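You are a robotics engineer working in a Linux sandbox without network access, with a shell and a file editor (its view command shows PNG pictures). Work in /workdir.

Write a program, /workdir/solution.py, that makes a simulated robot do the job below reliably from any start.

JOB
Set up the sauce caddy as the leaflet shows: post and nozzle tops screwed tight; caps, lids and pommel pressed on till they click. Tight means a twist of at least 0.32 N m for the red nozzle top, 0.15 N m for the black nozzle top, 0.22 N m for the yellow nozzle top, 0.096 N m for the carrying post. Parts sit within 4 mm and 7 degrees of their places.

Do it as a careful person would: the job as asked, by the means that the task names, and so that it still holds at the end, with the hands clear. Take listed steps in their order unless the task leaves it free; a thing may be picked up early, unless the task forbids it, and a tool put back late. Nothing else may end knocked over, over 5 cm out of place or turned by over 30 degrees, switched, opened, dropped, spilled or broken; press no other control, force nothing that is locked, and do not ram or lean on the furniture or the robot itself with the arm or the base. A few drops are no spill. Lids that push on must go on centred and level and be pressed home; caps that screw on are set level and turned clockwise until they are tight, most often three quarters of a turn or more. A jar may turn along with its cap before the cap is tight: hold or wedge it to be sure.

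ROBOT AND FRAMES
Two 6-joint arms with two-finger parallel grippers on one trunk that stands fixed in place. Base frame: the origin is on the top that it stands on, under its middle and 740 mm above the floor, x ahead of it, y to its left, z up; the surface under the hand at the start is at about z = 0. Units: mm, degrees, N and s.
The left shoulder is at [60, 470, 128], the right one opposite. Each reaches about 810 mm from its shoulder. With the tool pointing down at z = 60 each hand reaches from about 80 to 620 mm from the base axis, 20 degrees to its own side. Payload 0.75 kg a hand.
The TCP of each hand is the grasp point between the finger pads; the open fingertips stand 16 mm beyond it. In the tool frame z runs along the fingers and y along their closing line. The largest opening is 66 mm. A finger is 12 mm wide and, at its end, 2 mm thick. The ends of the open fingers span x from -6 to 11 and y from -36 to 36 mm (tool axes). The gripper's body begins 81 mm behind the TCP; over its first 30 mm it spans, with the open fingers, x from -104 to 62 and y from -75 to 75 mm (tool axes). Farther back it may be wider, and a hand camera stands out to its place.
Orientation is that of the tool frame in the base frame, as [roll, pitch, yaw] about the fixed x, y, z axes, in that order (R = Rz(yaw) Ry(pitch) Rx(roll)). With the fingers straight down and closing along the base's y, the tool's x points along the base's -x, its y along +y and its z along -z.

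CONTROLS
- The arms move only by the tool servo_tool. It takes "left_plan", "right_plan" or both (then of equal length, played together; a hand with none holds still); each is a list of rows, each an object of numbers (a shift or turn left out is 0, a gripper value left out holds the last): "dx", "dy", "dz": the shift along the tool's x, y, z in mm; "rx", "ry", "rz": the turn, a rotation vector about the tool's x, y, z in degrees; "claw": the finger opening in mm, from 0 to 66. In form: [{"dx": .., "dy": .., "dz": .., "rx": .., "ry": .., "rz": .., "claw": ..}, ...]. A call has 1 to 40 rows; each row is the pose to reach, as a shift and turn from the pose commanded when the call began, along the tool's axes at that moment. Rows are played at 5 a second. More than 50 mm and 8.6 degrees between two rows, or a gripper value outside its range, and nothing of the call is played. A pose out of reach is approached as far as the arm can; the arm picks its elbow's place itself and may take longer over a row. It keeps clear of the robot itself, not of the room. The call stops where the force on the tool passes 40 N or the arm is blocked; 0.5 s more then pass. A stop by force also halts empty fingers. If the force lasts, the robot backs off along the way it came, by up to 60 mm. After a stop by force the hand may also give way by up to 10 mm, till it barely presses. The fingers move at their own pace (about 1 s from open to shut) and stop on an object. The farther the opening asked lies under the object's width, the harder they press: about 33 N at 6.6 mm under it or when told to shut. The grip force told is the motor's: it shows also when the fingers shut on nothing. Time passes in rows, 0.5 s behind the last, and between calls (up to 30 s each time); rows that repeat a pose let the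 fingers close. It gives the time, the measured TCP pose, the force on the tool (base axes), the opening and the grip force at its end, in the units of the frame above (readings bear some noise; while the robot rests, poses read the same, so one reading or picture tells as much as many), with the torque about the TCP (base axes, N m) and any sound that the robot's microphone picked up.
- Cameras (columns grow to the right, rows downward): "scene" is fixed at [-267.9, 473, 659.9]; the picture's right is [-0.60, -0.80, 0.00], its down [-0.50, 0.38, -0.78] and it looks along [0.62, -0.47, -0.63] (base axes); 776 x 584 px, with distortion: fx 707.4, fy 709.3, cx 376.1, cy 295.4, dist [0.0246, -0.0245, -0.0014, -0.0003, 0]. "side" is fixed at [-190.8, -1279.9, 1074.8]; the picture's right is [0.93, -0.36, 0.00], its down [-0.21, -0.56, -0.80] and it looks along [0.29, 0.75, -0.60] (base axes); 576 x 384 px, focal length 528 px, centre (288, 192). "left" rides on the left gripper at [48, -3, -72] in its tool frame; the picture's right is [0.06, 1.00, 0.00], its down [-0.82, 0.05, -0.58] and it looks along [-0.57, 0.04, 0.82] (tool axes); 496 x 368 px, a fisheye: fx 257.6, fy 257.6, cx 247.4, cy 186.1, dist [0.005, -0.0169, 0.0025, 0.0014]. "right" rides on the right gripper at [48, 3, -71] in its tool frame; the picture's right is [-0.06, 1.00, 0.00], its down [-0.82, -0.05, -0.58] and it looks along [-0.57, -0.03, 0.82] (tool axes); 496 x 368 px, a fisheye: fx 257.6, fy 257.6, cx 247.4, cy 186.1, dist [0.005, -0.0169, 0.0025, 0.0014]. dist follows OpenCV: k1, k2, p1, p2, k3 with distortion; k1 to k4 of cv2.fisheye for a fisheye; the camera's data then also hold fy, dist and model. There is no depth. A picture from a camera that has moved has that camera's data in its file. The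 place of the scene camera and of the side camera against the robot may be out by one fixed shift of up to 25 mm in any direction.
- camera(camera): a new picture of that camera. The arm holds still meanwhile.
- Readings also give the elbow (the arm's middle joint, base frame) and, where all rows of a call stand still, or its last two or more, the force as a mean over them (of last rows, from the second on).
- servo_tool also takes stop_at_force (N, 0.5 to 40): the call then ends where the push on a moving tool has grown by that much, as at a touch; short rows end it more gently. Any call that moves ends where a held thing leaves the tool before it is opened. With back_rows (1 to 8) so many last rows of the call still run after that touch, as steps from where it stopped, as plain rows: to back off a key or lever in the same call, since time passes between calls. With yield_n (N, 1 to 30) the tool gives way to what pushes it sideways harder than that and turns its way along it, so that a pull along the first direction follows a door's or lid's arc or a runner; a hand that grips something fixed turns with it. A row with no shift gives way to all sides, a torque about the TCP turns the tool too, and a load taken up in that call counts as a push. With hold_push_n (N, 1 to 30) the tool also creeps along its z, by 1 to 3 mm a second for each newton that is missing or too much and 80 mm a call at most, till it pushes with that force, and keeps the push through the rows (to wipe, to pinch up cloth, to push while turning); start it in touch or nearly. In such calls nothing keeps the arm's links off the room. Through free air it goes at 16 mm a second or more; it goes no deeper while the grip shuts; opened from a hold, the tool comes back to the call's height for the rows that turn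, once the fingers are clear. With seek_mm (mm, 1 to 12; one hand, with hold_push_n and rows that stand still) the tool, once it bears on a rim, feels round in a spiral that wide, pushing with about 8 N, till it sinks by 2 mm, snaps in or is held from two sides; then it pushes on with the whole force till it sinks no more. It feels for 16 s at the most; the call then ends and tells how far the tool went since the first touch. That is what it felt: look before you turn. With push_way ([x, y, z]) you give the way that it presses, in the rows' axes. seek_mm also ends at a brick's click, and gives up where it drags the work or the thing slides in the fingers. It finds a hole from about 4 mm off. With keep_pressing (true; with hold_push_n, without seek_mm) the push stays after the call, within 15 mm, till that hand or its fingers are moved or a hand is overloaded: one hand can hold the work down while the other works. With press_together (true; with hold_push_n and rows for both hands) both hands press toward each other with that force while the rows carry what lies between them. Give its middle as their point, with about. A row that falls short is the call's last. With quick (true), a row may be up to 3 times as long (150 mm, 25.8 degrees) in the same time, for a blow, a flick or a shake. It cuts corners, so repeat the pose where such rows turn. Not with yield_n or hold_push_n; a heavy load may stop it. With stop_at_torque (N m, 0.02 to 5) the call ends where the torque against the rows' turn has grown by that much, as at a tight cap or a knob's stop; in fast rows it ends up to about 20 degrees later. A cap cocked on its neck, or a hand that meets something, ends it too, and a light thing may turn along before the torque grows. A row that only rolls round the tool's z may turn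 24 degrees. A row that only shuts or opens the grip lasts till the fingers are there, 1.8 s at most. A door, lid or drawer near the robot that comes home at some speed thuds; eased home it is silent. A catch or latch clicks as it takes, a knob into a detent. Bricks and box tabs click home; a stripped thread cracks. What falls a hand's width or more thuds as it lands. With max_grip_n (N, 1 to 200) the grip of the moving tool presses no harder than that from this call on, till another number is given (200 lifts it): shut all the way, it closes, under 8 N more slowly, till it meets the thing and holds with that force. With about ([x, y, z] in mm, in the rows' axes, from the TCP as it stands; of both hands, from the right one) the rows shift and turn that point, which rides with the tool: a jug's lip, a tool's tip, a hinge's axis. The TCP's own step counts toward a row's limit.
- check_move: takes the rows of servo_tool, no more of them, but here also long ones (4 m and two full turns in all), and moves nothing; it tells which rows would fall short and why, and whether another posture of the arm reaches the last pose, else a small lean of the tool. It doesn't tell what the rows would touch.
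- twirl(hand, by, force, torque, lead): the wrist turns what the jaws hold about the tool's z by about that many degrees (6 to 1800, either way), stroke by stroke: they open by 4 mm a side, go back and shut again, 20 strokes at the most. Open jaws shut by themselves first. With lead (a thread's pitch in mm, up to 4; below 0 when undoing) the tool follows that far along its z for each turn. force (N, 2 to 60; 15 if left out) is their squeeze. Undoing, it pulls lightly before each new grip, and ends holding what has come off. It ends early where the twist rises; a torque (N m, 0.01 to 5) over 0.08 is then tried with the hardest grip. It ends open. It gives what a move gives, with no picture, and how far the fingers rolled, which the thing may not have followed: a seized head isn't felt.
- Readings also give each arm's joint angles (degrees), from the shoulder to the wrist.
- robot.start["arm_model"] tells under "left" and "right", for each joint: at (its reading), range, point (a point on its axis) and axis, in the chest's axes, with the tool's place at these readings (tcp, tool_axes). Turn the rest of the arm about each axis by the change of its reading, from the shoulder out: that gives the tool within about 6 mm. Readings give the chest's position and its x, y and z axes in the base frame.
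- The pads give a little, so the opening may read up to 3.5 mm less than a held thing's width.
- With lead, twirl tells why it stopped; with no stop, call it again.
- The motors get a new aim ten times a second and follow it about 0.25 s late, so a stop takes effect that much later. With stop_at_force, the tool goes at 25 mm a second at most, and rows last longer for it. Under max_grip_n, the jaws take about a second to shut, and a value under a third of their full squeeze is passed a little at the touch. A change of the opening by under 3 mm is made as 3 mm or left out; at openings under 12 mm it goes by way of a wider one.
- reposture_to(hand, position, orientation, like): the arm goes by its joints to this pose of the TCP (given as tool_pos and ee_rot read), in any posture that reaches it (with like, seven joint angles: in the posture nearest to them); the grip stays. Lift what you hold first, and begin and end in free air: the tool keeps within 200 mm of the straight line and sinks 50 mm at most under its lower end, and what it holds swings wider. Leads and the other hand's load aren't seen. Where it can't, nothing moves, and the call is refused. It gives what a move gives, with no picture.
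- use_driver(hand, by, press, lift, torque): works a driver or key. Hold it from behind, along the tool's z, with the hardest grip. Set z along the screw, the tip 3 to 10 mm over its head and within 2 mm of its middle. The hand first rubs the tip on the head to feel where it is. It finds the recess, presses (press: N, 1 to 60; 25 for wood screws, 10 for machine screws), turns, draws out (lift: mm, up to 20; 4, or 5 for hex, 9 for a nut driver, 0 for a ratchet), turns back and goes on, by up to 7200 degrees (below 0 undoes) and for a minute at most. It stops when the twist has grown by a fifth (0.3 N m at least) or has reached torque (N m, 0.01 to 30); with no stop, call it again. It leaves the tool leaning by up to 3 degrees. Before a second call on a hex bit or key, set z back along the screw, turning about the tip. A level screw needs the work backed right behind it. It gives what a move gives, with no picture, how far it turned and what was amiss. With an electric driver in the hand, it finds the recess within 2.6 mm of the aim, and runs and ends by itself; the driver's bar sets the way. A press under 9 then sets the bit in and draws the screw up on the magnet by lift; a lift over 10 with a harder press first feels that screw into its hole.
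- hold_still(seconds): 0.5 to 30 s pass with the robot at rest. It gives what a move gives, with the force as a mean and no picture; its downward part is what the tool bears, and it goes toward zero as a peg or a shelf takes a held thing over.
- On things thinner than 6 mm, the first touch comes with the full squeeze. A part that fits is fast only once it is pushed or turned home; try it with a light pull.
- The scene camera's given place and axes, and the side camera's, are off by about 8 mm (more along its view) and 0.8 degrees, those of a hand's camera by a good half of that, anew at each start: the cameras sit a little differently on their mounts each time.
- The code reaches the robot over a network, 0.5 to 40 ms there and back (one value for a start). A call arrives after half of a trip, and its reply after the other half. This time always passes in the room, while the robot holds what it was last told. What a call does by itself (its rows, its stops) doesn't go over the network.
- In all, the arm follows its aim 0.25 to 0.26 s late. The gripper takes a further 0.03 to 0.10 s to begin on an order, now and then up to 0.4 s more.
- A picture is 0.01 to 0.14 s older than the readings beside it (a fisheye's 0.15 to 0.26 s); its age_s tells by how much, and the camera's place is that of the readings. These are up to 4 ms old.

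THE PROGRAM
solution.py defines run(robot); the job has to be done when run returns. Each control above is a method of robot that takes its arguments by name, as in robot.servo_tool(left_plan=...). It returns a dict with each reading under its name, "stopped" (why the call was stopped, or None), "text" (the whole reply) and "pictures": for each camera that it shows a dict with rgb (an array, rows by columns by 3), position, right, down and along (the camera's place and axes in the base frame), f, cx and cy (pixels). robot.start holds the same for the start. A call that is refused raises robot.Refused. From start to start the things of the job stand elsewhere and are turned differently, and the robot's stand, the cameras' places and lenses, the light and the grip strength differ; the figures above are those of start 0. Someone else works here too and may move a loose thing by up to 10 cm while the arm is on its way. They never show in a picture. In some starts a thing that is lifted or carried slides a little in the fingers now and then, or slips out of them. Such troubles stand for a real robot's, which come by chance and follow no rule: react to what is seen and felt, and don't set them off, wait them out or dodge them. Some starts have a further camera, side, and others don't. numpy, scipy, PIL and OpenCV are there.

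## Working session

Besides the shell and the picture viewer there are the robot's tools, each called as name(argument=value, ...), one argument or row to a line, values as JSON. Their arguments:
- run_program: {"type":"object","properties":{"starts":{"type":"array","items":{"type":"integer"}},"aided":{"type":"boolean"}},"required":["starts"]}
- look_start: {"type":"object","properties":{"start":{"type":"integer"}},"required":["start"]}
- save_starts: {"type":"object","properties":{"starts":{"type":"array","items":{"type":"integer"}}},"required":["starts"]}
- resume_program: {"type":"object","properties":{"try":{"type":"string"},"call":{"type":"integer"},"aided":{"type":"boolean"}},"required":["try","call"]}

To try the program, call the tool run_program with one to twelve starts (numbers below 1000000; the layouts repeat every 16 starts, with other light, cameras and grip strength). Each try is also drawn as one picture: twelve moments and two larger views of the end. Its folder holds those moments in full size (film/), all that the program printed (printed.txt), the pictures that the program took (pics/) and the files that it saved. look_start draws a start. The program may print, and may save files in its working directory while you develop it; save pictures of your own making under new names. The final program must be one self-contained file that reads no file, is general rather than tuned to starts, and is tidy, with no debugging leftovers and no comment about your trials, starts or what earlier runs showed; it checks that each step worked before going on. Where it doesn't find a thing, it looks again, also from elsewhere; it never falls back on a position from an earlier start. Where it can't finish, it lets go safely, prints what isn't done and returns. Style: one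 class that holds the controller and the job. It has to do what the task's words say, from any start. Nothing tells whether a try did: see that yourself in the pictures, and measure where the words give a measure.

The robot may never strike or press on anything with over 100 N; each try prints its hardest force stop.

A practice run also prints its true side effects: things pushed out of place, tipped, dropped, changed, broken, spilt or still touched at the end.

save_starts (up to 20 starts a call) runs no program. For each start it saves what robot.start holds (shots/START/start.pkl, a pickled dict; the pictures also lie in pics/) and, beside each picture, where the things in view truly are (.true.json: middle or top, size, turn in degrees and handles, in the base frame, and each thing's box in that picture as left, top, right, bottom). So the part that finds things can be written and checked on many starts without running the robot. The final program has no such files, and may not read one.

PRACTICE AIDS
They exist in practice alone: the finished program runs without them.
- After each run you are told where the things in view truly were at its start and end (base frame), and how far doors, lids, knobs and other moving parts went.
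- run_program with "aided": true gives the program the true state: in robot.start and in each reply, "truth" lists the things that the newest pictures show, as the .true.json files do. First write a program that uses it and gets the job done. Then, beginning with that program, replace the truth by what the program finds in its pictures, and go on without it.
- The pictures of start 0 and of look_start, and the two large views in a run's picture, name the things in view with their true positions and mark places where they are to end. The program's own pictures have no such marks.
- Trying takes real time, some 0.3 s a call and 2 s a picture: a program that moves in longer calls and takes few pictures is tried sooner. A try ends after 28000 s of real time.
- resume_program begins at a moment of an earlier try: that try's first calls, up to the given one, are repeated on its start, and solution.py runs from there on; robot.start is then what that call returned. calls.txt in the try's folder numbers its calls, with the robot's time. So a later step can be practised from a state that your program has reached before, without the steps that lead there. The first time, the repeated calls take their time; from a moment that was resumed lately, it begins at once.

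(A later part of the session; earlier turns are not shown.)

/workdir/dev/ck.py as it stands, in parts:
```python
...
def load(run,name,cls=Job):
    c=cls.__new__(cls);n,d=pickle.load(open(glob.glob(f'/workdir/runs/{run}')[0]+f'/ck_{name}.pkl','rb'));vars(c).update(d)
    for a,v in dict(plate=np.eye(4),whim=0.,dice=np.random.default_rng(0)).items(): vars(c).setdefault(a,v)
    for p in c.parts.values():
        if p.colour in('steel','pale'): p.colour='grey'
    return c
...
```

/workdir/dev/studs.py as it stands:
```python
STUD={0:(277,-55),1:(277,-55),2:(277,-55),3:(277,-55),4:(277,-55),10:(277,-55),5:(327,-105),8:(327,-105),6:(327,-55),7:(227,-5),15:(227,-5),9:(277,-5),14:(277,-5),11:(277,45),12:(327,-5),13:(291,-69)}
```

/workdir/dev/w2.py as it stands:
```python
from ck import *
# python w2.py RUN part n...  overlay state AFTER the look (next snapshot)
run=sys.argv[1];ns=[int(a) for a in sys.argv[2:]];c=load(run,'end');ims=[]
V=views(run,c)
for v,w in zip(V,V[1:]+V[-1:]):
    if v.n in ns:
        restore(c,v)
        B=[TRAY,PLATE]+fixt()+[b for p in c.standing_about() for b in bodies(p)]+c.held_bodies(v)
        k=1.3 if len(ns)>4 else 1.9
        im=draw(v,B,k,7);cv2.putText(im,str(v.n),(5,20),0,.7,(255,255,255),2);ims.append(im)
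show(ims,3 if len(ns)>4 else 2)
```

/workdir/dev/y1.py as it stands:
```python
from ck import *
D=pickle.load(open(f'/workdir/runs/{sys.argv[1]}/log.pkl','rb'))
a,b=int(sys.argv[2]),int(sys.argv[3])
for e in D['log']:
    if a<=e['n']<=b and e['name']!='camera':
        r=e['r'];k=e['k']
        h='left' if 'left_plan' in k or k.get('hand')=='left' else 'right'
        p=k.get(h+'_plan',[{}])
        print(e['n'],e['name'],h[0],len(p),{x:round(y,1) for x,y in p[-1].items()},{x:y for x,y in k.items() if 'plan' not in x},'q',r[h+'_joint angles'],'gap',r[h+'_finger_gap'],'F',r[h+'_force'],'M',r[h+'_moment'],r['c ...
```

View /workdir/tmp/a.png

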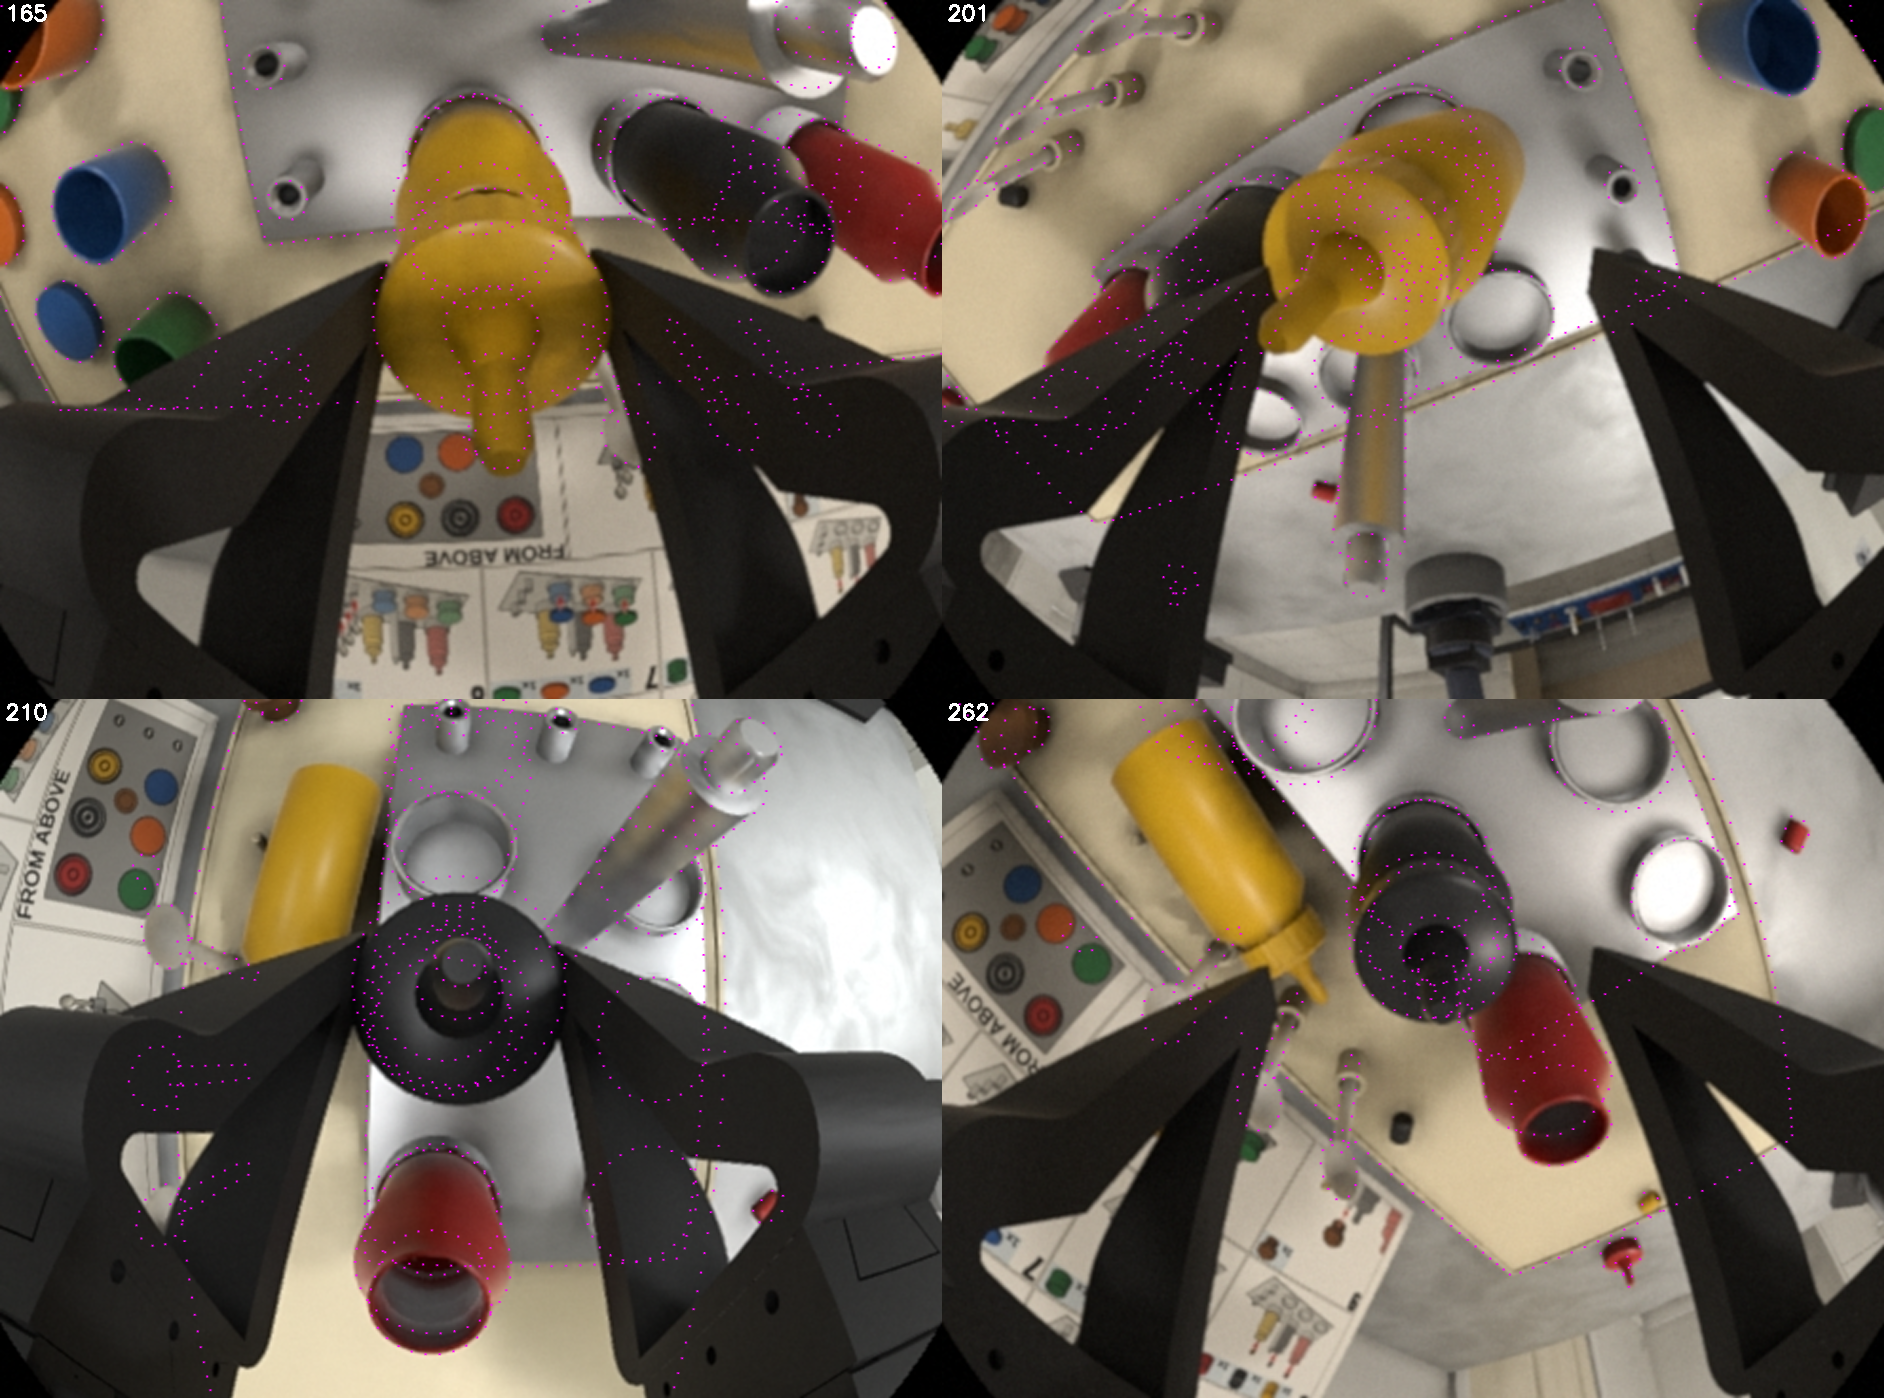

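```bash
cd /workdir && sed -n '/MARK red_bottle/,/MARK trouble387/p' runs/033_start15/out.txt | cut -c1-170
```

```text
MARK red_bottle call 148 t=235.9
mount red bottle -> None  [148]
>mount yellow nozzle [148] t=235.9
  >take yellow nozzle left <[ 2.3  1.3 18.2] z[-10.3  -6.  -56. ]> [148] t=235.9
    refit yellow nozzle -> True 0.97 <[ 43.8 246.8   9.1] z[-0.  -0.  57.3]> [150]
    refit yellow nozzle -> True 0.95 <[ 44.7 246.4   9.1] z[-0.  -0.  57.3]> [154]
  take yellow nozzle -> True  [159]
  check_hold left -> 0.96 <[-2.9  0.3 18.4] z[ 12.3  -0.  -56. ]> [162]
  sight yellow bottle -> 0.74 <[ 51.4 -42.1  15.2] z[-0.  -0.  57.3]> [162]
   entered [ 0.3 -1.2 11.5]
  check_hold left -> 0.95 <[-3.   0.3 18.4] z[ 12.3  -0.  -56. ]> [166]
  sight yellow bottle -> 0.60 <[ 51.5 -42.7  15.2] z[-0.  -0.  57.3]> [166]
   entered [ 0.2 -0.1 11. ]
  check_hold left -> 0.96 <[-3.1  0.4 18.4] z[ 12.4  -0.  -55.9]> [170]
  sight yellow bottle -> 0.74 <[ 51.8 -42.9  15.2] z[-0.  -0.  57.3]> [170]
   entered [ 1.  -1.3 11.4]
  check_hold left -> 0.94 <[-3.1  0.4 18.4] z[ 12.4   0.  -55.9]> [174]
  sight yellow bottle -> 0.51 <[ 51.5 -41.9  15.2] z[-0.  -0.  57.3]> [174]
   entered [ 0.5 -1.3 11.5]
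  check_hold left -> 0.96 <[-3.   0.4 18.4] z[ 12.5   0.  -55.9]> [180]
  sight yellow bottle -> 0.64 <[ 51.2 -42.1  15.2] z[-0.  -0.  57.3]> [180]
   entered [-0.1 -0.6 11.3]
  check_hold left -> 0.97 <[-3.   0.4 18.3] z[ 12.5   0.  -55.9]> [184]
  sight yellow bottle -> 0.62 <[ 51.3 -42.1  15.2] z[-0.  -0.  57.3]> [184]
   entered [ 0.3 -0.9 11.4]
  check_hold left -> 0.96 <[-3.   0.4 18.3] z[ 12.5   0.1 -55.9]> [190]
  sight yellow bottle -> 0.53 <[ 51.1 -42.4  15.2] z[-0.  -0.  57.3]> [190]
   entered [ 0.5 -0.6 11.3]
  check_hold left -> 0.95 <[-3.   0.4 18.2] z[ 12.6   0.  -55.9]> [196]
  sight yellow bottle -> 0.56 <[ 51.5 -41.8  15.2] z[-0.  -0.  57.3]> [196]
   entered [-0.7 -1.5 11. ]
  check_hold left -> 0.94 <[-3.   0.4 18.2] z[ 12.6   0.1 -55.9]> [201]
  sight yellow bottle -> 0.79 <[ 51.4 -42.5  15.2] z[-0.  -0.  57.3]> [201]
   entered [ 1.6 -0.6 11.6]
  check_hold left -> 0.95 <[-3.   0.4 18.2] z[ 12.7   0.1 -55.9]> [211]
  sight yellow bottle -> 0.55 <[ 51.3 -42.3  15.2] z[-0.  -0.  57.3]> [211]
   entered [ 1.1 -1.1 11.6]
  check_hold left -> 0.93 <[-3.   0.4 18.1] z[ 12.8   0.1 -55.9]> [217]
  sight yellow bottle -> 0.46 <[ 51.3 -42.2  15.2] z[-0.  -0.  57.3]> [217]
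   entered [ 1.5 -1.3 11.3]
  check_hold left -> 0.93 <[-2.9  0.4 18.1] z[ 12.8   0.1 -55.8]> [223]
  sight yellow bottle -> 0.50 <[ 50.9 -42.9  15.2] z[-0.  -0.  57.3]> [223]
   entered [-0.4  0.6 11.6]
  check_hold left -> 0.95 <[-3.   0.3 18.1] z[ 12.9   0.1 -55.8]> [228]
  sight yellow bottle -> 0.77 <[ 50.5 -42.1  15.2] z[-0.  -0.  57.3]> [228]
   entered [ 0.  -1.8 11.9]
  check_hold left -> 0.94 <[-3.   0.4 18.1] z[ 13.    0.1 -55.8]> [236]
  sight yellow bottle -> 0.73 <[ 51.  -42.6  15.2] z[-0.  -0.  57.3]> [236]
   entered [ 0.9 -1.2 11.9]
!mount yellow nozzle Trouble('the yellow nozzle does not go in') [241]
yellow nozzle: the yellow nozzle does not go in
>recover yellow nozzle [241] t=322.9
MARK trouble241 call 241 t=322.9
      check_hold left -> 0.85 <[-3.2  0.3 18.2] z[ 13.5   0.1 -55.7]> [245]
      refit yellow nozzle -> True 0.97 <[ 36.1 276.2   9.2] z[ 0.   0.  57.3]> [249]
    set_down left -> None  [249]
  put_aside left -> None  [249]
  find yellow nozzle -> None <[ 35.8 276.1   9. ] z[ 0.   0.  57.3]> [251]
recover yellow nozzle -> None  [251]
>mount yellow nozzle [251] t=336.1
  >take yellow nozzle left <[-2.6  0.7 18.2] z[ 11.5  -3.1 -56. ]> [251] t=336.1
    refit yellow nozzle -> True 0.97 <[ 36.  276.3   8.9] z[ 0.   0.  57.3]> [253]
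    refit yellow nozzle -> True 0.92 <[ 36.1 276.    9.1] z[ 0.   0.  57.3]> [255]
  take yellow nozzle -> True  [258]
  check_hold left -> 0.83 <[-5.7  0.3 19.4] z[ 12.6  -0.  -55.9]> [260]
  sight yellow bottle -> 0.86 <[ 51.5 -42.7  15.2] z[-0.  -0.  57.3]> [260]
   entered [-0.6 -2.2  9.1]
  check_hold left -> 0.92 <[-3.4  0.4 17.4] z[ 12.6  -0.  -55.9]> [268]
  sight yellow bottle -> 0.51 <[ 51.3 -42.4  15.2] z[-0.  -0.  57.3]> [268]
   entered [ 0.2 -0.2 11.5]
  check_hold left -> 0.95 <[-3.4  0.4 17.3] z[ 12.5  -0.  -55.9]> [272]
  sight yellow bottle -> 0.63 <[ 51.1 -42.1  15.2] z[-0.  -0.  57.3]> [272]
   entered [ 1.3 -0.6 11.5]
  check_hold left -> 0.95 <[-3.4  0.4 17.3] z[ 12.6  -0.1 -55.9]> [282]
  sight yellow bottle -> 0.57 <[ 51.4 -41.9  15.2] z[-0.  -0.  57.3]> [282]
   entered [ 0.3  0.2 11.7]
  check_hold left -> 0.96 <[-3.3  0.4 17.2] z[ 12.6  -0.  -55.9]> [292]
  sight yellow bottle -> 0.70 <[ 51.3 -42.1  15.2] z[-0.  -0.  57.3]> [292]
   entered [ 1.4 -1.5 11.7]
  check_hold left -> 0.97 <[-3.3  0.4 17.2] z[ 12.5  -0.1 -55.9]> [301]
  sight yellow bottle -> 0.63 <[ 51.5 -41.8  15.2] z[-0.  -0.  57.3]> [301]
   entered [ 0.5 -0.8 11.5]
  check_hold left -> 0.95 <[-3.2  0.3 17.2] z[ 12.6  -0.1 -55.9]> [311]
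  sight yellow bottle -> 0.61 <[ 51.1 -42.3  15.2] z[-0.  -0.  57.3]> [311]
   entered [ 0.  -0.7 11.7]
  check_hold left -> 0.96 <[-3.2  0.4 17.1] z[ 12.7  -0.  -55.9]> [317]
  sight yellow bottle -> 0.61 <[ 51.3 -42.1  15.2] z[-0.  -0.  57.3]> [317]
   entered [-1.9  1.1  5.2]
   down [-0.9 -0.5  4.7]
  reach_round yellow nozzle -> right  [331]
   [353 servo_tool] stopped in row 16 (right hand): the torque grew by the amount asked; the commanded pose is now the measured one
   cant 12.5 [ 0.1  0.3 -0.6] [-0.5 -0.9  0. ]
   twists [ 0. 21. 30. 36. 42. 36.]
  sight yellow nozzle -> 0.08 <[ 49.9 -41.2 117. ] z[ 0.   0.  57.3]> [369]
MARK yellow_nozzle call 369 t=475.4
mount yellow nozzle -> None  [369]
>mount black nozzle [369] t=475.4
  hand_over black nozzle -> {cost=inf}  [369]
!mount black nozzle Trouble('there is no way to take the black nozzle') [369]
black nozzle: there is no way to take the black nozzle
>recover black nozzle [369] t=475.4
MARK trouble369 call 369 t=475.4
  find black nozzle -> None <[-133.2  336.1   19.9] z[49.  29.7  0. ]> [387]
recover black nozzle -> None  [387]
>mount black nozzle [387] t=517.0
  righting black nozzle -> {cost=inf}  [387]
!mount black nozzle Trouble('there is no way to take the black nozzle') [387]
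black nozzle: there is no way to take the black nozzle
>recover black nozzle [387] t=517.0
MARK trouble387 call 387 t=517.0
```

```bash
cd /workdir && sed -n '/MARK yellow_bottle/,/MARK black_bottle/p' runs/033_start1/out.txt | cut -c1-170
```

```text
MARK yellow_bottle call 121 t=208.5
mount yellow bottle -> None  [121]
>mount black bottle [121] t=208.5
  >take black bottle left <[-1.2  1.2 86.4] z[  8.4  -8.4 -56. ]> [121] t=208.5
    refit black bottle -> True 0.76 <[120.2 294.8   8.8] z[-0.  -0.  57.3]> [124]
    refit black bottle -> True 0.78 <[120.4 292.8   9.4] z[ 0.   0.  57.3]> [127]
  take black bottle -> True  [130]
  check_hold left -> 0.61 <[10.3  0.5 92.5] z[ -5.8  -0.2 -57. ]> [132]
   entered [-0.4 -1.5 27.5]
  check_hold left -> 0.67 <[11.6  0.7 92.8] z[ -6.4  -0.2 -56.9]> [137]
   entered [-0.5 -2.  26.9]
  check_hold left -> 0.67 <[12.9  0.8 92.7] z[ -7.2  -0.2 -56.8]> [144]
   entered [-0.6 -3.6 25.8]
  check_hold left -> 0.62 <[15.9  1.2 94.5] z[-10.7  -0.8 -56.3]> [148]
   entered [ 0.3 -1.6 25.4]
  check_hold left -> 0.65 <[16.8  1.5 94.3] z[-11.2  -1.  -56.2]> [152]
   entered [ 1.7 -4.1 23.8]
  check_hold left -> 0.62 <[22.3  1.7 91.6] z[-14.4  -1.1 -55.4]> [156]
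   entered [-0.2 -1.2 25.4]
  check_hold left -> 0.70 <[23.1  1.6 90.9] z[-14.8  -1.1 -55.3]> [163]
   entered [-0.9 -6.6 25.2]
  check_hold left -> 0.62 <[27.5  1.9 90.3] z[-18.6  -1.3 -54.2]> [170]
   entered [ 0.9 -2.5 25.8]
  check_hold left -> 0.65 <[29.8  2.4 88.3] z[-19.1  -1.3 -54. ]> [180]
   entered [ 1.4 -3.7 25.3]
  check_hold left -> 0.70 <[30.8  2.4 88. ] z[-19.7  -1.3 -53.8]> [189]
   entered [-0.7 -2.4 24.6]
  check_hold left -> 0.70 <[32.3  2.6 87.6] z[-20.4  -1.4 -53.5]> [199]
   entered [-1.5 -4.7 24.9]
  check_hold left -> 0.62 <[34.3  2.5 86.7] z[-21.3  -1.3 -53.2]> [209]
   entered [ 0.3 -4.7 25.7]
  check_hold left -> 0.58 <[35.3  2.3 86.3] z[-21.9  -1.1 -53. ]> [213]
   entered [ 2.7 -1.8 25.8]
  check_hold left -> 0.57 <[36.2  2.2 85.7] z[-22.3  -1.1 -52.8]> [218]
   entered [ 0.6 -2.3 23.3]
!mount black bottle Trouble('the black bottle does not go in') [223]
black bottle: the black bottle does not go in
>recover black bottle [223] t=297.8
MARK trouble223 call 223 t=297.8
      check_hold left -> 0.62 <[37.7  1.8 85. ] z[-22.9  -0.8 -52.5]> [227]
      refit black bottle -> True 0.89 <[-143.1  166.2    0.3] z[ 0.  -0.  57.3]> [231]
    set_down left -> None  [231]
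  put_aside left -> None  [231]
  find black bottle -> None <[-142.7  167.2   -0. ] z[-0.   0.  57.3]> [233]
recover black bottle -> None  [233]
>mount black bottle [233] t=309.6
  >take black bottle left <[-0.4  1.6 86.4] z[  3.1 -11.5 -56. ]> [233] t=309.6
    refit black bottle -> True 0.87 <[-142.7  166.6    0.2] z[ 0.  -0.  57.3]> [235]
    refit black bottle -> True 0.86 <[-142.9  167.    -0.2] z[ 0.  -0.  57.3]> [237]
  take black bottle -> True  [239]
  check_hold left -> 0.62 <[11.6  0.2 89.2] z[ -8.7  -0.2 -56.6]> [241]
   entered [ 0.4 -0.7 25.6]
  check_hold left -> 0.69 <[11.3  0.3 89.2] z[ -8.3  -0.3 -56.7]> [246]
   entered [ 0.8 -3.4 24.6]
  check_hold left -> 0.71 <[13.   0.3 88.7] z[ -8.9  -0.4 -56.6]> [250]
   entered [ 1.6 -1.9 25.6]
  check_hold left -> 0.71 <[13.3  0.4 88.3] z[ -9.1  -0.4 -56.6]> [254]
   entered [ 1.7 -2.3 26. ]
  check_hold left -> 0.69 <[14.   0.4 88.1] z[ -9.5  -0.4 -56.5]> [261]
   entered [ 0.8 -3.4 25.7]
  check_hold left -> 0.69 <[18.9  0.8 87.1] z[-12.7  -0.5 -55.9]> [266]
   entered [ 1.  -3.  22.5]
   down [ 1.  -3.4  4.3]
  refit black bottle -> True 0.54 <[49.3 35.8 15. ] z[ 0.   0.  57.3]> [277]
MARK black_bottle call 277 t=350.3
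```

```bash
cd /workdir/dev && python w2.py 033_start15 162 166 260 369 && cp ../tmp/a.png ../tmp/b.png && python w2.py 033_start1 132 137 156 218; python y1.py 033_start15 353 370
```

```text
353 servo_tool r 25 {'rz': 289.9} {'stop_at_torque': 0.15} q [64.2, 25.9, 0.0, 71.3, -4.4, 84.0, 23.3] gap 38.0 F [-1.7, -3.4, 0.6] M [0.09, -0.12, -0.04] 455.6
354 servo_tool r 3 {'dx': -2.4, 'dy': -0.7, 'dz': -11.1, 'rx': -0.6, 'ry': -1.5, 'rz': 0.6} {} q [64.2, 25.9, 0.0, 70.9, -4.4, 84.2, 23.3] gap 52.0 F [-0.3, 0.2, -6.0] M [0.21, -0.19, 0.05] 457.6
355 servo_tool r 6 {'rz': -125.5} {} q [64.2, 25.9, 0.0, 70.9, -4.5, 83.8, -101.6] gap 52.0 F [5.6, 11.6, -0.8] M [-0.21, -0.05, 0.0] 459.3
356 servo_tool r 1 {'dx': -1.9, 'dy': 4.4, 'dz': 3.7, 'rx': -1.1, 'ry': -0.2, 'rz': 0.5} {} q [64.2, 25.8, 0.0, 71.3, -4.5, 84.1, -101.4] gap 52.0 F [5.5, 12.2, -0.5] M [0.16, -0.17, 0.06] 460.1
357 servo_tool r 2 {'dx': 0.0, 'dy': 0.0, 'dz': 0.0, 'rx': 0.0, 'ry': 0.0, 'rz': 0.0} {'max_grip_n': 200} q [64.2, 25.7, 0.0, 71.5, -4.5, 84.0, -101.4] gap 37.8 F [8.2, 16.2, 2.1] M [-0.21, 0.2, -0.02] 461.2
358 servo_tool r 4 {'dx': -7.1, 'dy': 18.1, 'dz': 0.5, 'rx': 10.9, 'ry': 2.8, 'rz': -1.5} {} q [64.7, 14.3, 0.0, 89.3, -5.3, 66.5, -101.2] gap 37.8 F [7.5, 14.4, 2.9] M [-0.3, 0.27, -0.03] 462.5
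359 servo_tool r 2 {'dx': -7.8, 'dy': 13.8, 'dz': 14.9, 'rx': -2.5, 'ry': -1.1, 'rz': -0.1} {} q [64.7, 13.1, 0.0, 91.2, -5.4, 64.6, -101.1] gap 37.8 F [10.4, 17.1, 11.9] M [0.41, -0.16, -0.07] 463.4
360 servo_tool r 4 {'rz': 4.0} {} q [64.6, 13.1, 0.0, 91.3, -5.4, 64.5, -98.7] gap 37.8 F [9.6, 16.8, 11.0] M [0.4, -0.27, 0.24] 464.8
361 servo_tool r 4 {'rz': 4.0} {} q [64.6, 13.0, 0.0, 91.4, -5.4, 64.5, -95.5] gap 37.8 F [11.3, 16.3, 10.7] M [0.27, -0.38, 0.3] 466.1
362 servo_tool r 4 {'rz': 4.0} {} q [64.6, 13.0, 0.0, 91.4, -5.3, 64.4, -91.9] gap 37.8 F [7.9, 12.8, 9.4] M [0.39, -0.35, 0.38] 467.4
363 servo_tool r 4 {'rz': 4.0} {} q [64.6, 13.0, 0.0, 91.5, -5.3, 64.4, -88.3] gap 37.8 F [9.2, 14.6, 10.4] M [0.25, -0.29, 0.43] 468.7
364 servo_tool r 4 {'rz': 4.0} {} q [64.6, 13.0, 0.0, 91.5, -5.3, 64.4, -84.1] gap 37.8 F [9.8, 15.2, 8.8] M [0.54, -0.33, 0.41] 470.1
365 servo_tool r 5 {'dx': 2.8, 'dy': -36.2, 'dz': -6.2, 'rx': -9.3, 'ry': 0.9, 'rz': -1.9} {} q [64.4, 25.4, 0.0, 71.9, -4.5, 83.8, -84.9] gap 37.8 F [-6.2, -12.7, -0.2] M [0.12, -0.14, 0.04] 471.6
366 servo_tool r 2 {'dx': -0.4, 'dy': -1.3, 'dz': 3.0, 'rx': 0.4, 'ry': -0.0, 'rz': -0.0} {} q [64.4, 25.6, 0.0, 71.6, -4.5, 83.7, -84.9] gap 37.8 F [-1.5, -0.4, 6.5] M [-0.58, 0.4, -0.04] 472.5
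367 servo_tool r 4 {'dx': -2.4, 'dy': 1.4, 'dz': -2.0, 'rx': 0.1, 'ry': 0.3, 'rz': -0.2} {} q [64.4, 25.7, 0.0, 71.6, -4.5, 83.5, -84.9] gap 61.8 F [-2.9, -6.1, -0.3] M [0.15, -0.13, 0.01] 473.9
368 servo_tool r 5 {'dx': 4.5, 'dy': 1.3, 'dz': -51.1, 'rx': 1.4, 'ry': -0.1, 'rz': 0.7} {} q [64.5, 25.2, 0.0, 65.1, -4.7, 90.8, -84.7] gap 61.8 F [1.1, 1.6, -6.4] M [0.21, -0.19, 0.05] 475.4
370 servo_tool r 4 {'dx': 0.5, 'dy': -0.6, 'dz': 1.6, 'rx': -0.0, 'ry': 0.1, 'rz': 0.1} {} q [64.5, 25.0, 0.0, 65.0, -4.7, 90.5, -84.7] gap 65.8 F [7.0, 12.8, 1.6] M [-0.29, 0.05, 0.0] 480.1
```

View /workdir/tmp/b.png

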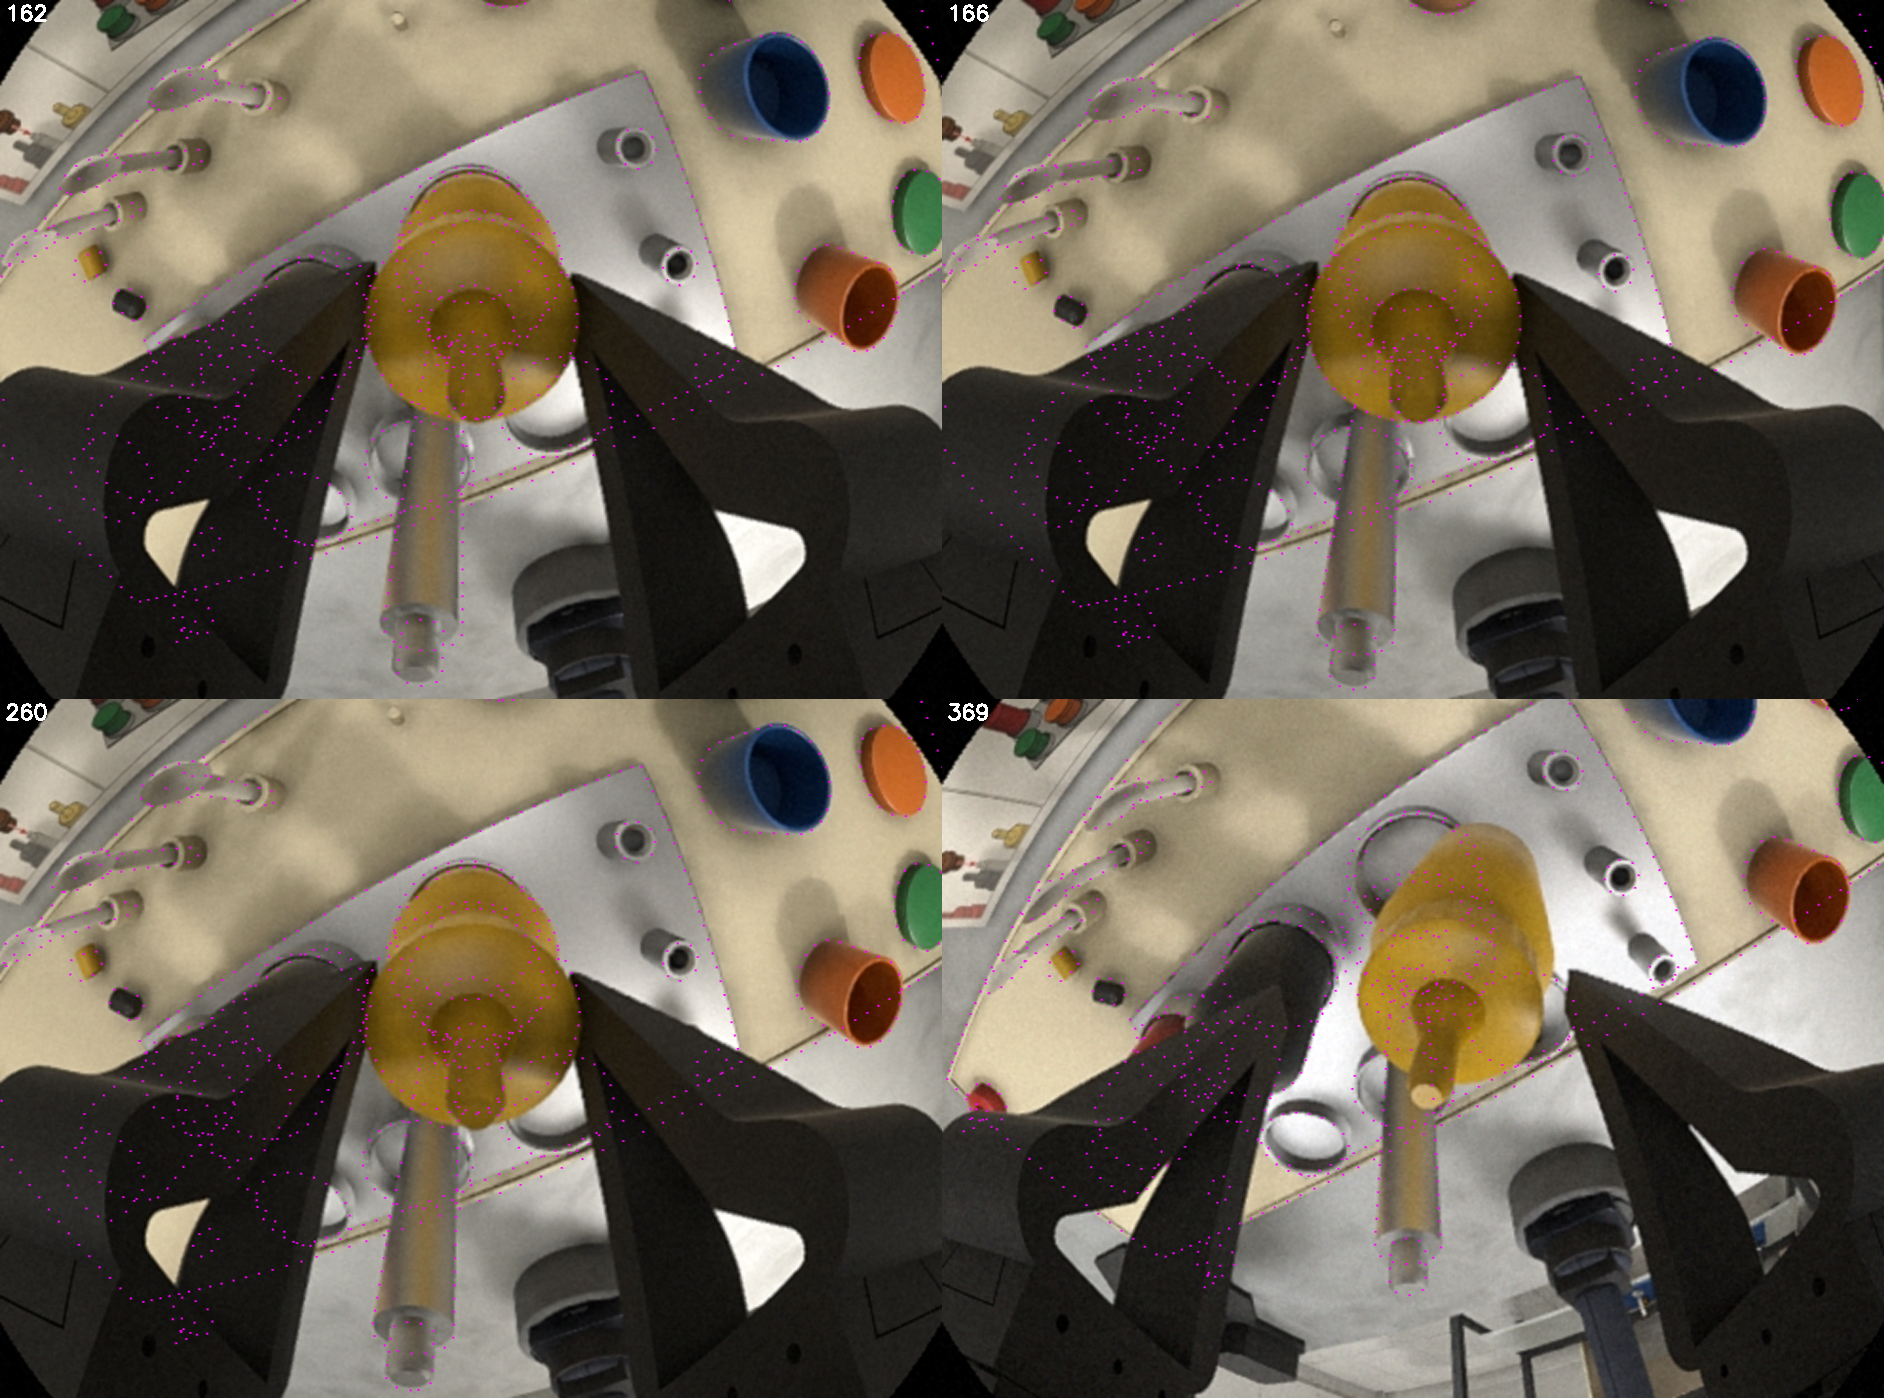

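View /workdir/tmp/a.png

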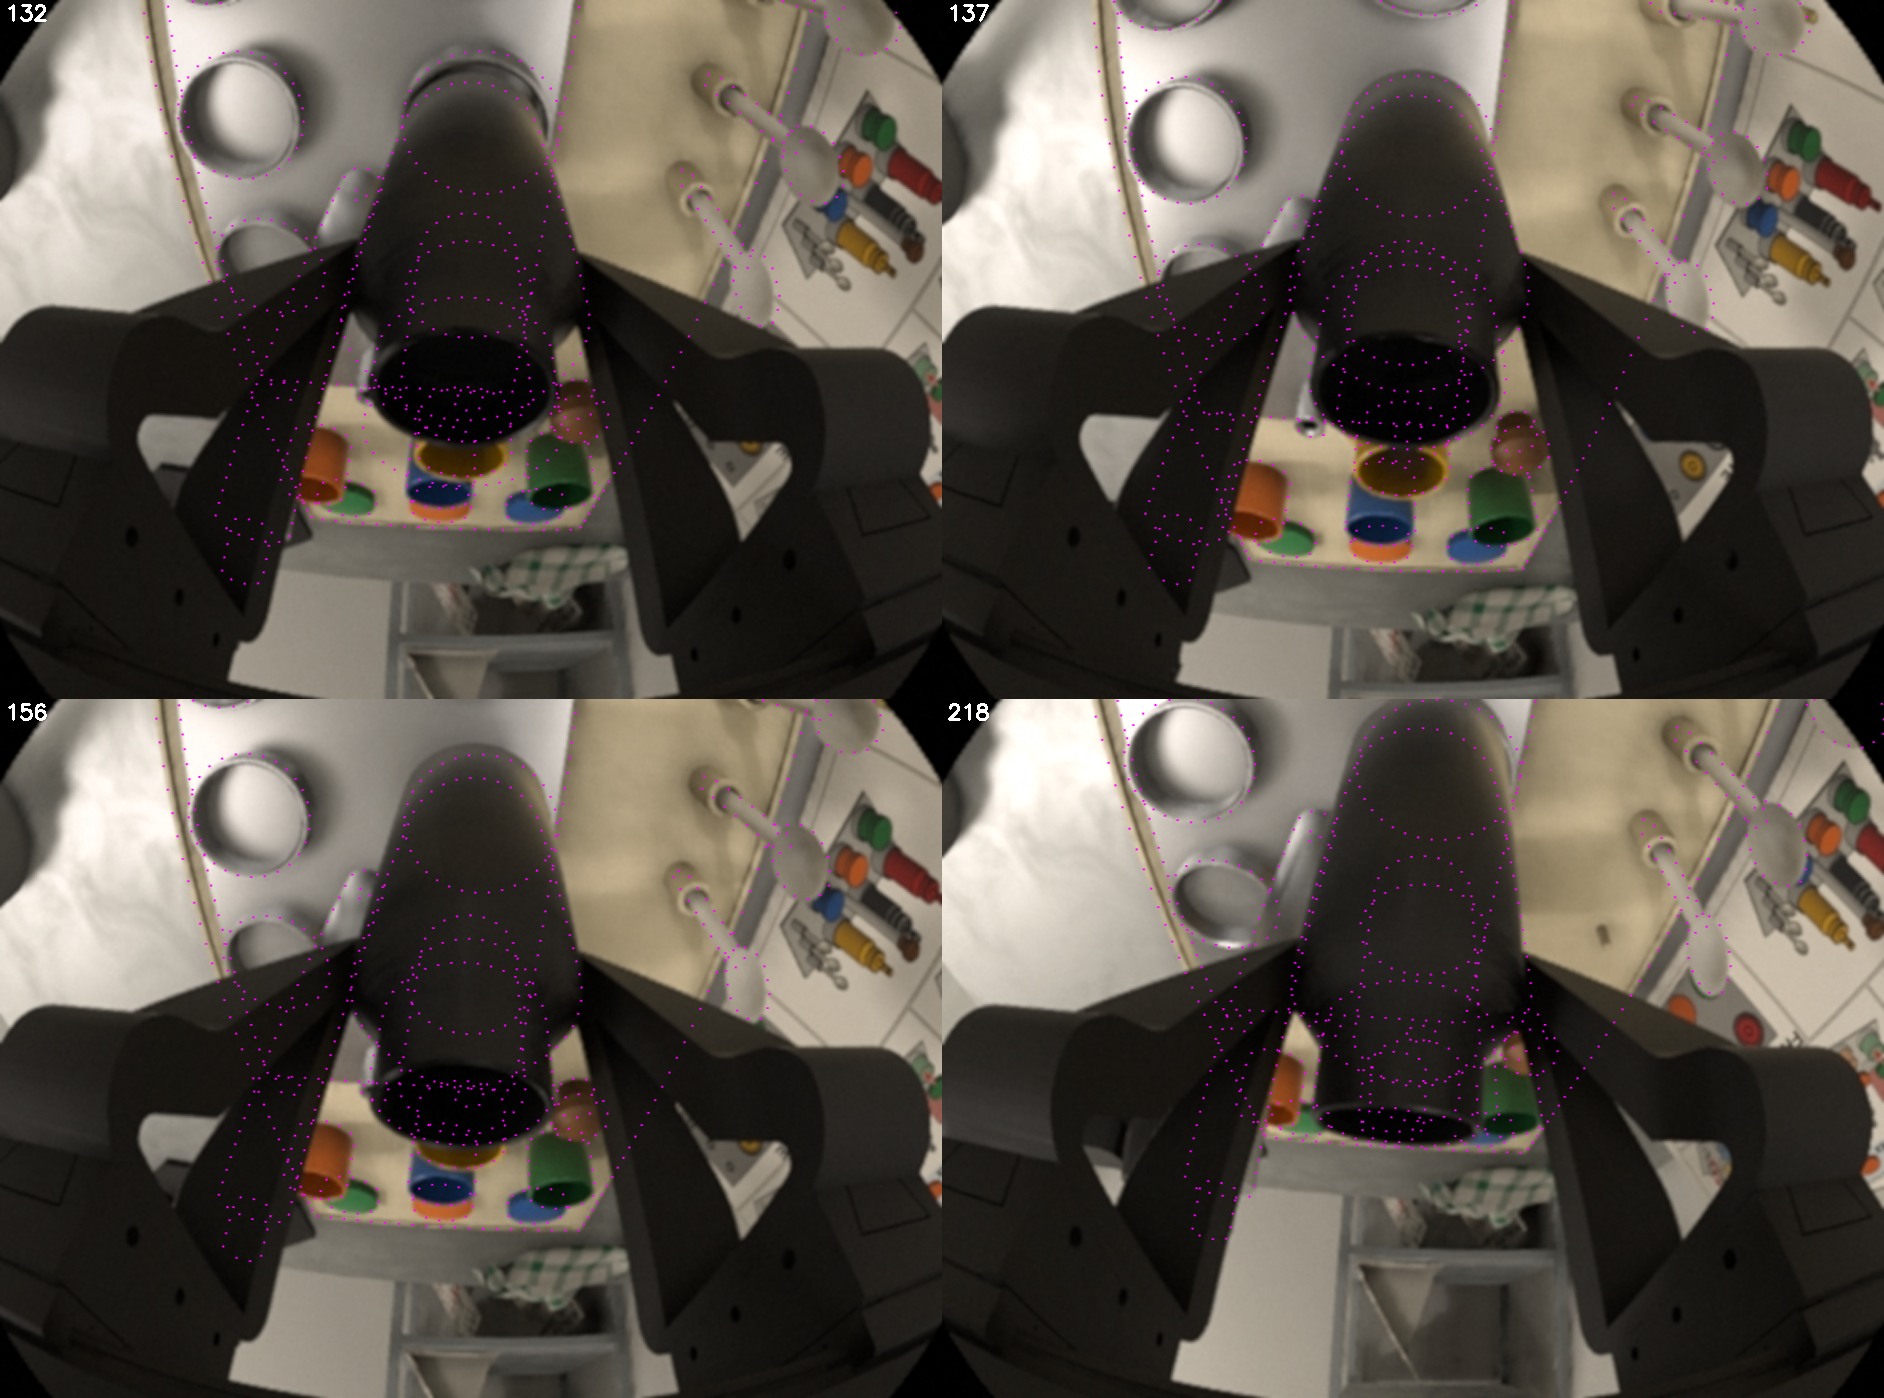

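```bash
cd /workdir/dev && cat > t20.py <<'E'
from ck import *
run=sys.argv[1];words=sys.argv[2].split(',');ns=[int(a) for a in sys.argv[3:]]
D=pickle.load(open(f'/workdir/runs/{run}/log.pkl','rb'))
S=np.array([*STUD[int(run.split('start')[1])%16][:2],0])
for e in D['log']:
    if e['name']=='camera' and (e['n'] in ns or not ns):
        print(e['n'],[(t['name'][:14],(np.array(t['centre'])-S).round(1).tolist(),t['yaw'],t['tilt']) for t in e['r'].get('truth',[]) if any(w in t['name'] for w in words)])
E
python -c "
from u1 import STUD;print(STUD)"; python t20.py 033_start8 'yellow sq,yellow no' 165 201 204 210; python t20.py 033_start15 'yellow sq,yellow no' 162 166 170 174 260 311 317 369 371 372;  python t20.py 033_start1 'black sq' 124 127 132 137 144 148 152 241 246 277
```

```text
{0: (277, -55), 1: (277, -55), 2: (277, -55), 3: (277, -55), 4: (277, -55), 10: (277, -55), 5: (327, -105), 8: (327, -105), 6: (327, -55), 7: (227, -5), 15: (227, -5), 9: (277, -5), 14: (277, -5), 11: (277, 45), 12: (327, -5), 13: (291, -69)}
165 [('yellow squeeze', [49.0, -41.0, 72.0], -47.0, 0), ('yellow nozzle ', [50.0, -42.0, 169.0], 45.0, 1)]
201 [('yellow squeeze', [48.0, -42.0, 98.0], -59.0, 19), ('yellow nozzle ', [60.0, -24.0, 161.0], 38.0, 19)]
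204 [('yellow squeeze', [115.0, -21.0, 33.0], -7.0, 90), ('yellow nozzle ', [124.0, 45.0, 33.0], 173.0, 90)]
210 [('yellow squeeze', [115.0, -21.0, 33.0], -7.0, 90), ('yellow nozzle ', [124.0, 45.0, 33.0], 173.0, 90)]
162 [('yellow squeeze', [50.0, -42.0, 72.0], 132.0, 0), ('yellow nozzle ', [52.0, -40.0, 164.0], 87.0, 0)]
166 [('yellow squeeze', [50.0, -42.0, 72.0], 132.0, 0), ('yellow nozzle ', [54.0, -43.0, 165.0], 87.0, 0)]
170 [('yellow squeeze', [50.0, -42.0, 72.0], 132.0, 0), ('yellow nozzle ', [53.0, -42.0, 165.0], 87.0, 1)]
174 [('yellow squeeze', [50.0, -42.0, 72.0], 132.0, 0), ('yellow nozzle ', [56.0, -43.0, 162.0], 87.0, 1)]
260 [('yellow squeeze', [50.0, -42.0, 72.0], 132.0, 0), ('yellow nozzle ', [49.0, -40.0, 163.0], 146.0, 0)]
311 [('yellow squeeze', [50.0, -42.0, 72.0], 132.0, 0), ('yellow nozzle ', [53.0, -42.0, 161.0], 146.0, 0)]
317 [('yellow squeeze', [50.0, -42.0, 72.0], 132.0, 0), ('yellow nozzle ', [54.0, -40.0, 161.0], 146.0, 0)]
369 [('yellow squeeze', [48.0, -44.0, 99.0], 89.0, 23), ('yellow nozzle ', [62.0, -23.0, 160.0], 103.0, 22)]
124 [('black squeeze ', [120.0, 295.0, 66.0], 70.0, 0)]
127 [('black squeeze ', [120.0, 295.0, 66.0], 70.0, 0)]
132 [('black squeeze ', [47.0, 40.0, 108.0], 22.0, 1)]
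137 [('black squeeze ', [48.0, 43.0, 111.0], 22.0, 7)]
144 [('black squeeze ', [48.0, 42.0, 114.0], 22.0, 7)]
148 [('black squeeze ', [51.0, 43.0, 111.0], 21.0, 8)]
152 [('black squeeze ', [46.0, 43.0, 115.0], 21.0, 5)]
241 [('black squeeze ', [48.0, 40.0, 111.0], -15.0, 2)]
246 [('black squeeze ', [47.0, 41.0, 113.0], -15.0, 4)]
277 [('black squeeze ', [49.0, 39.0, 72.0], -14.0, 0)]
```

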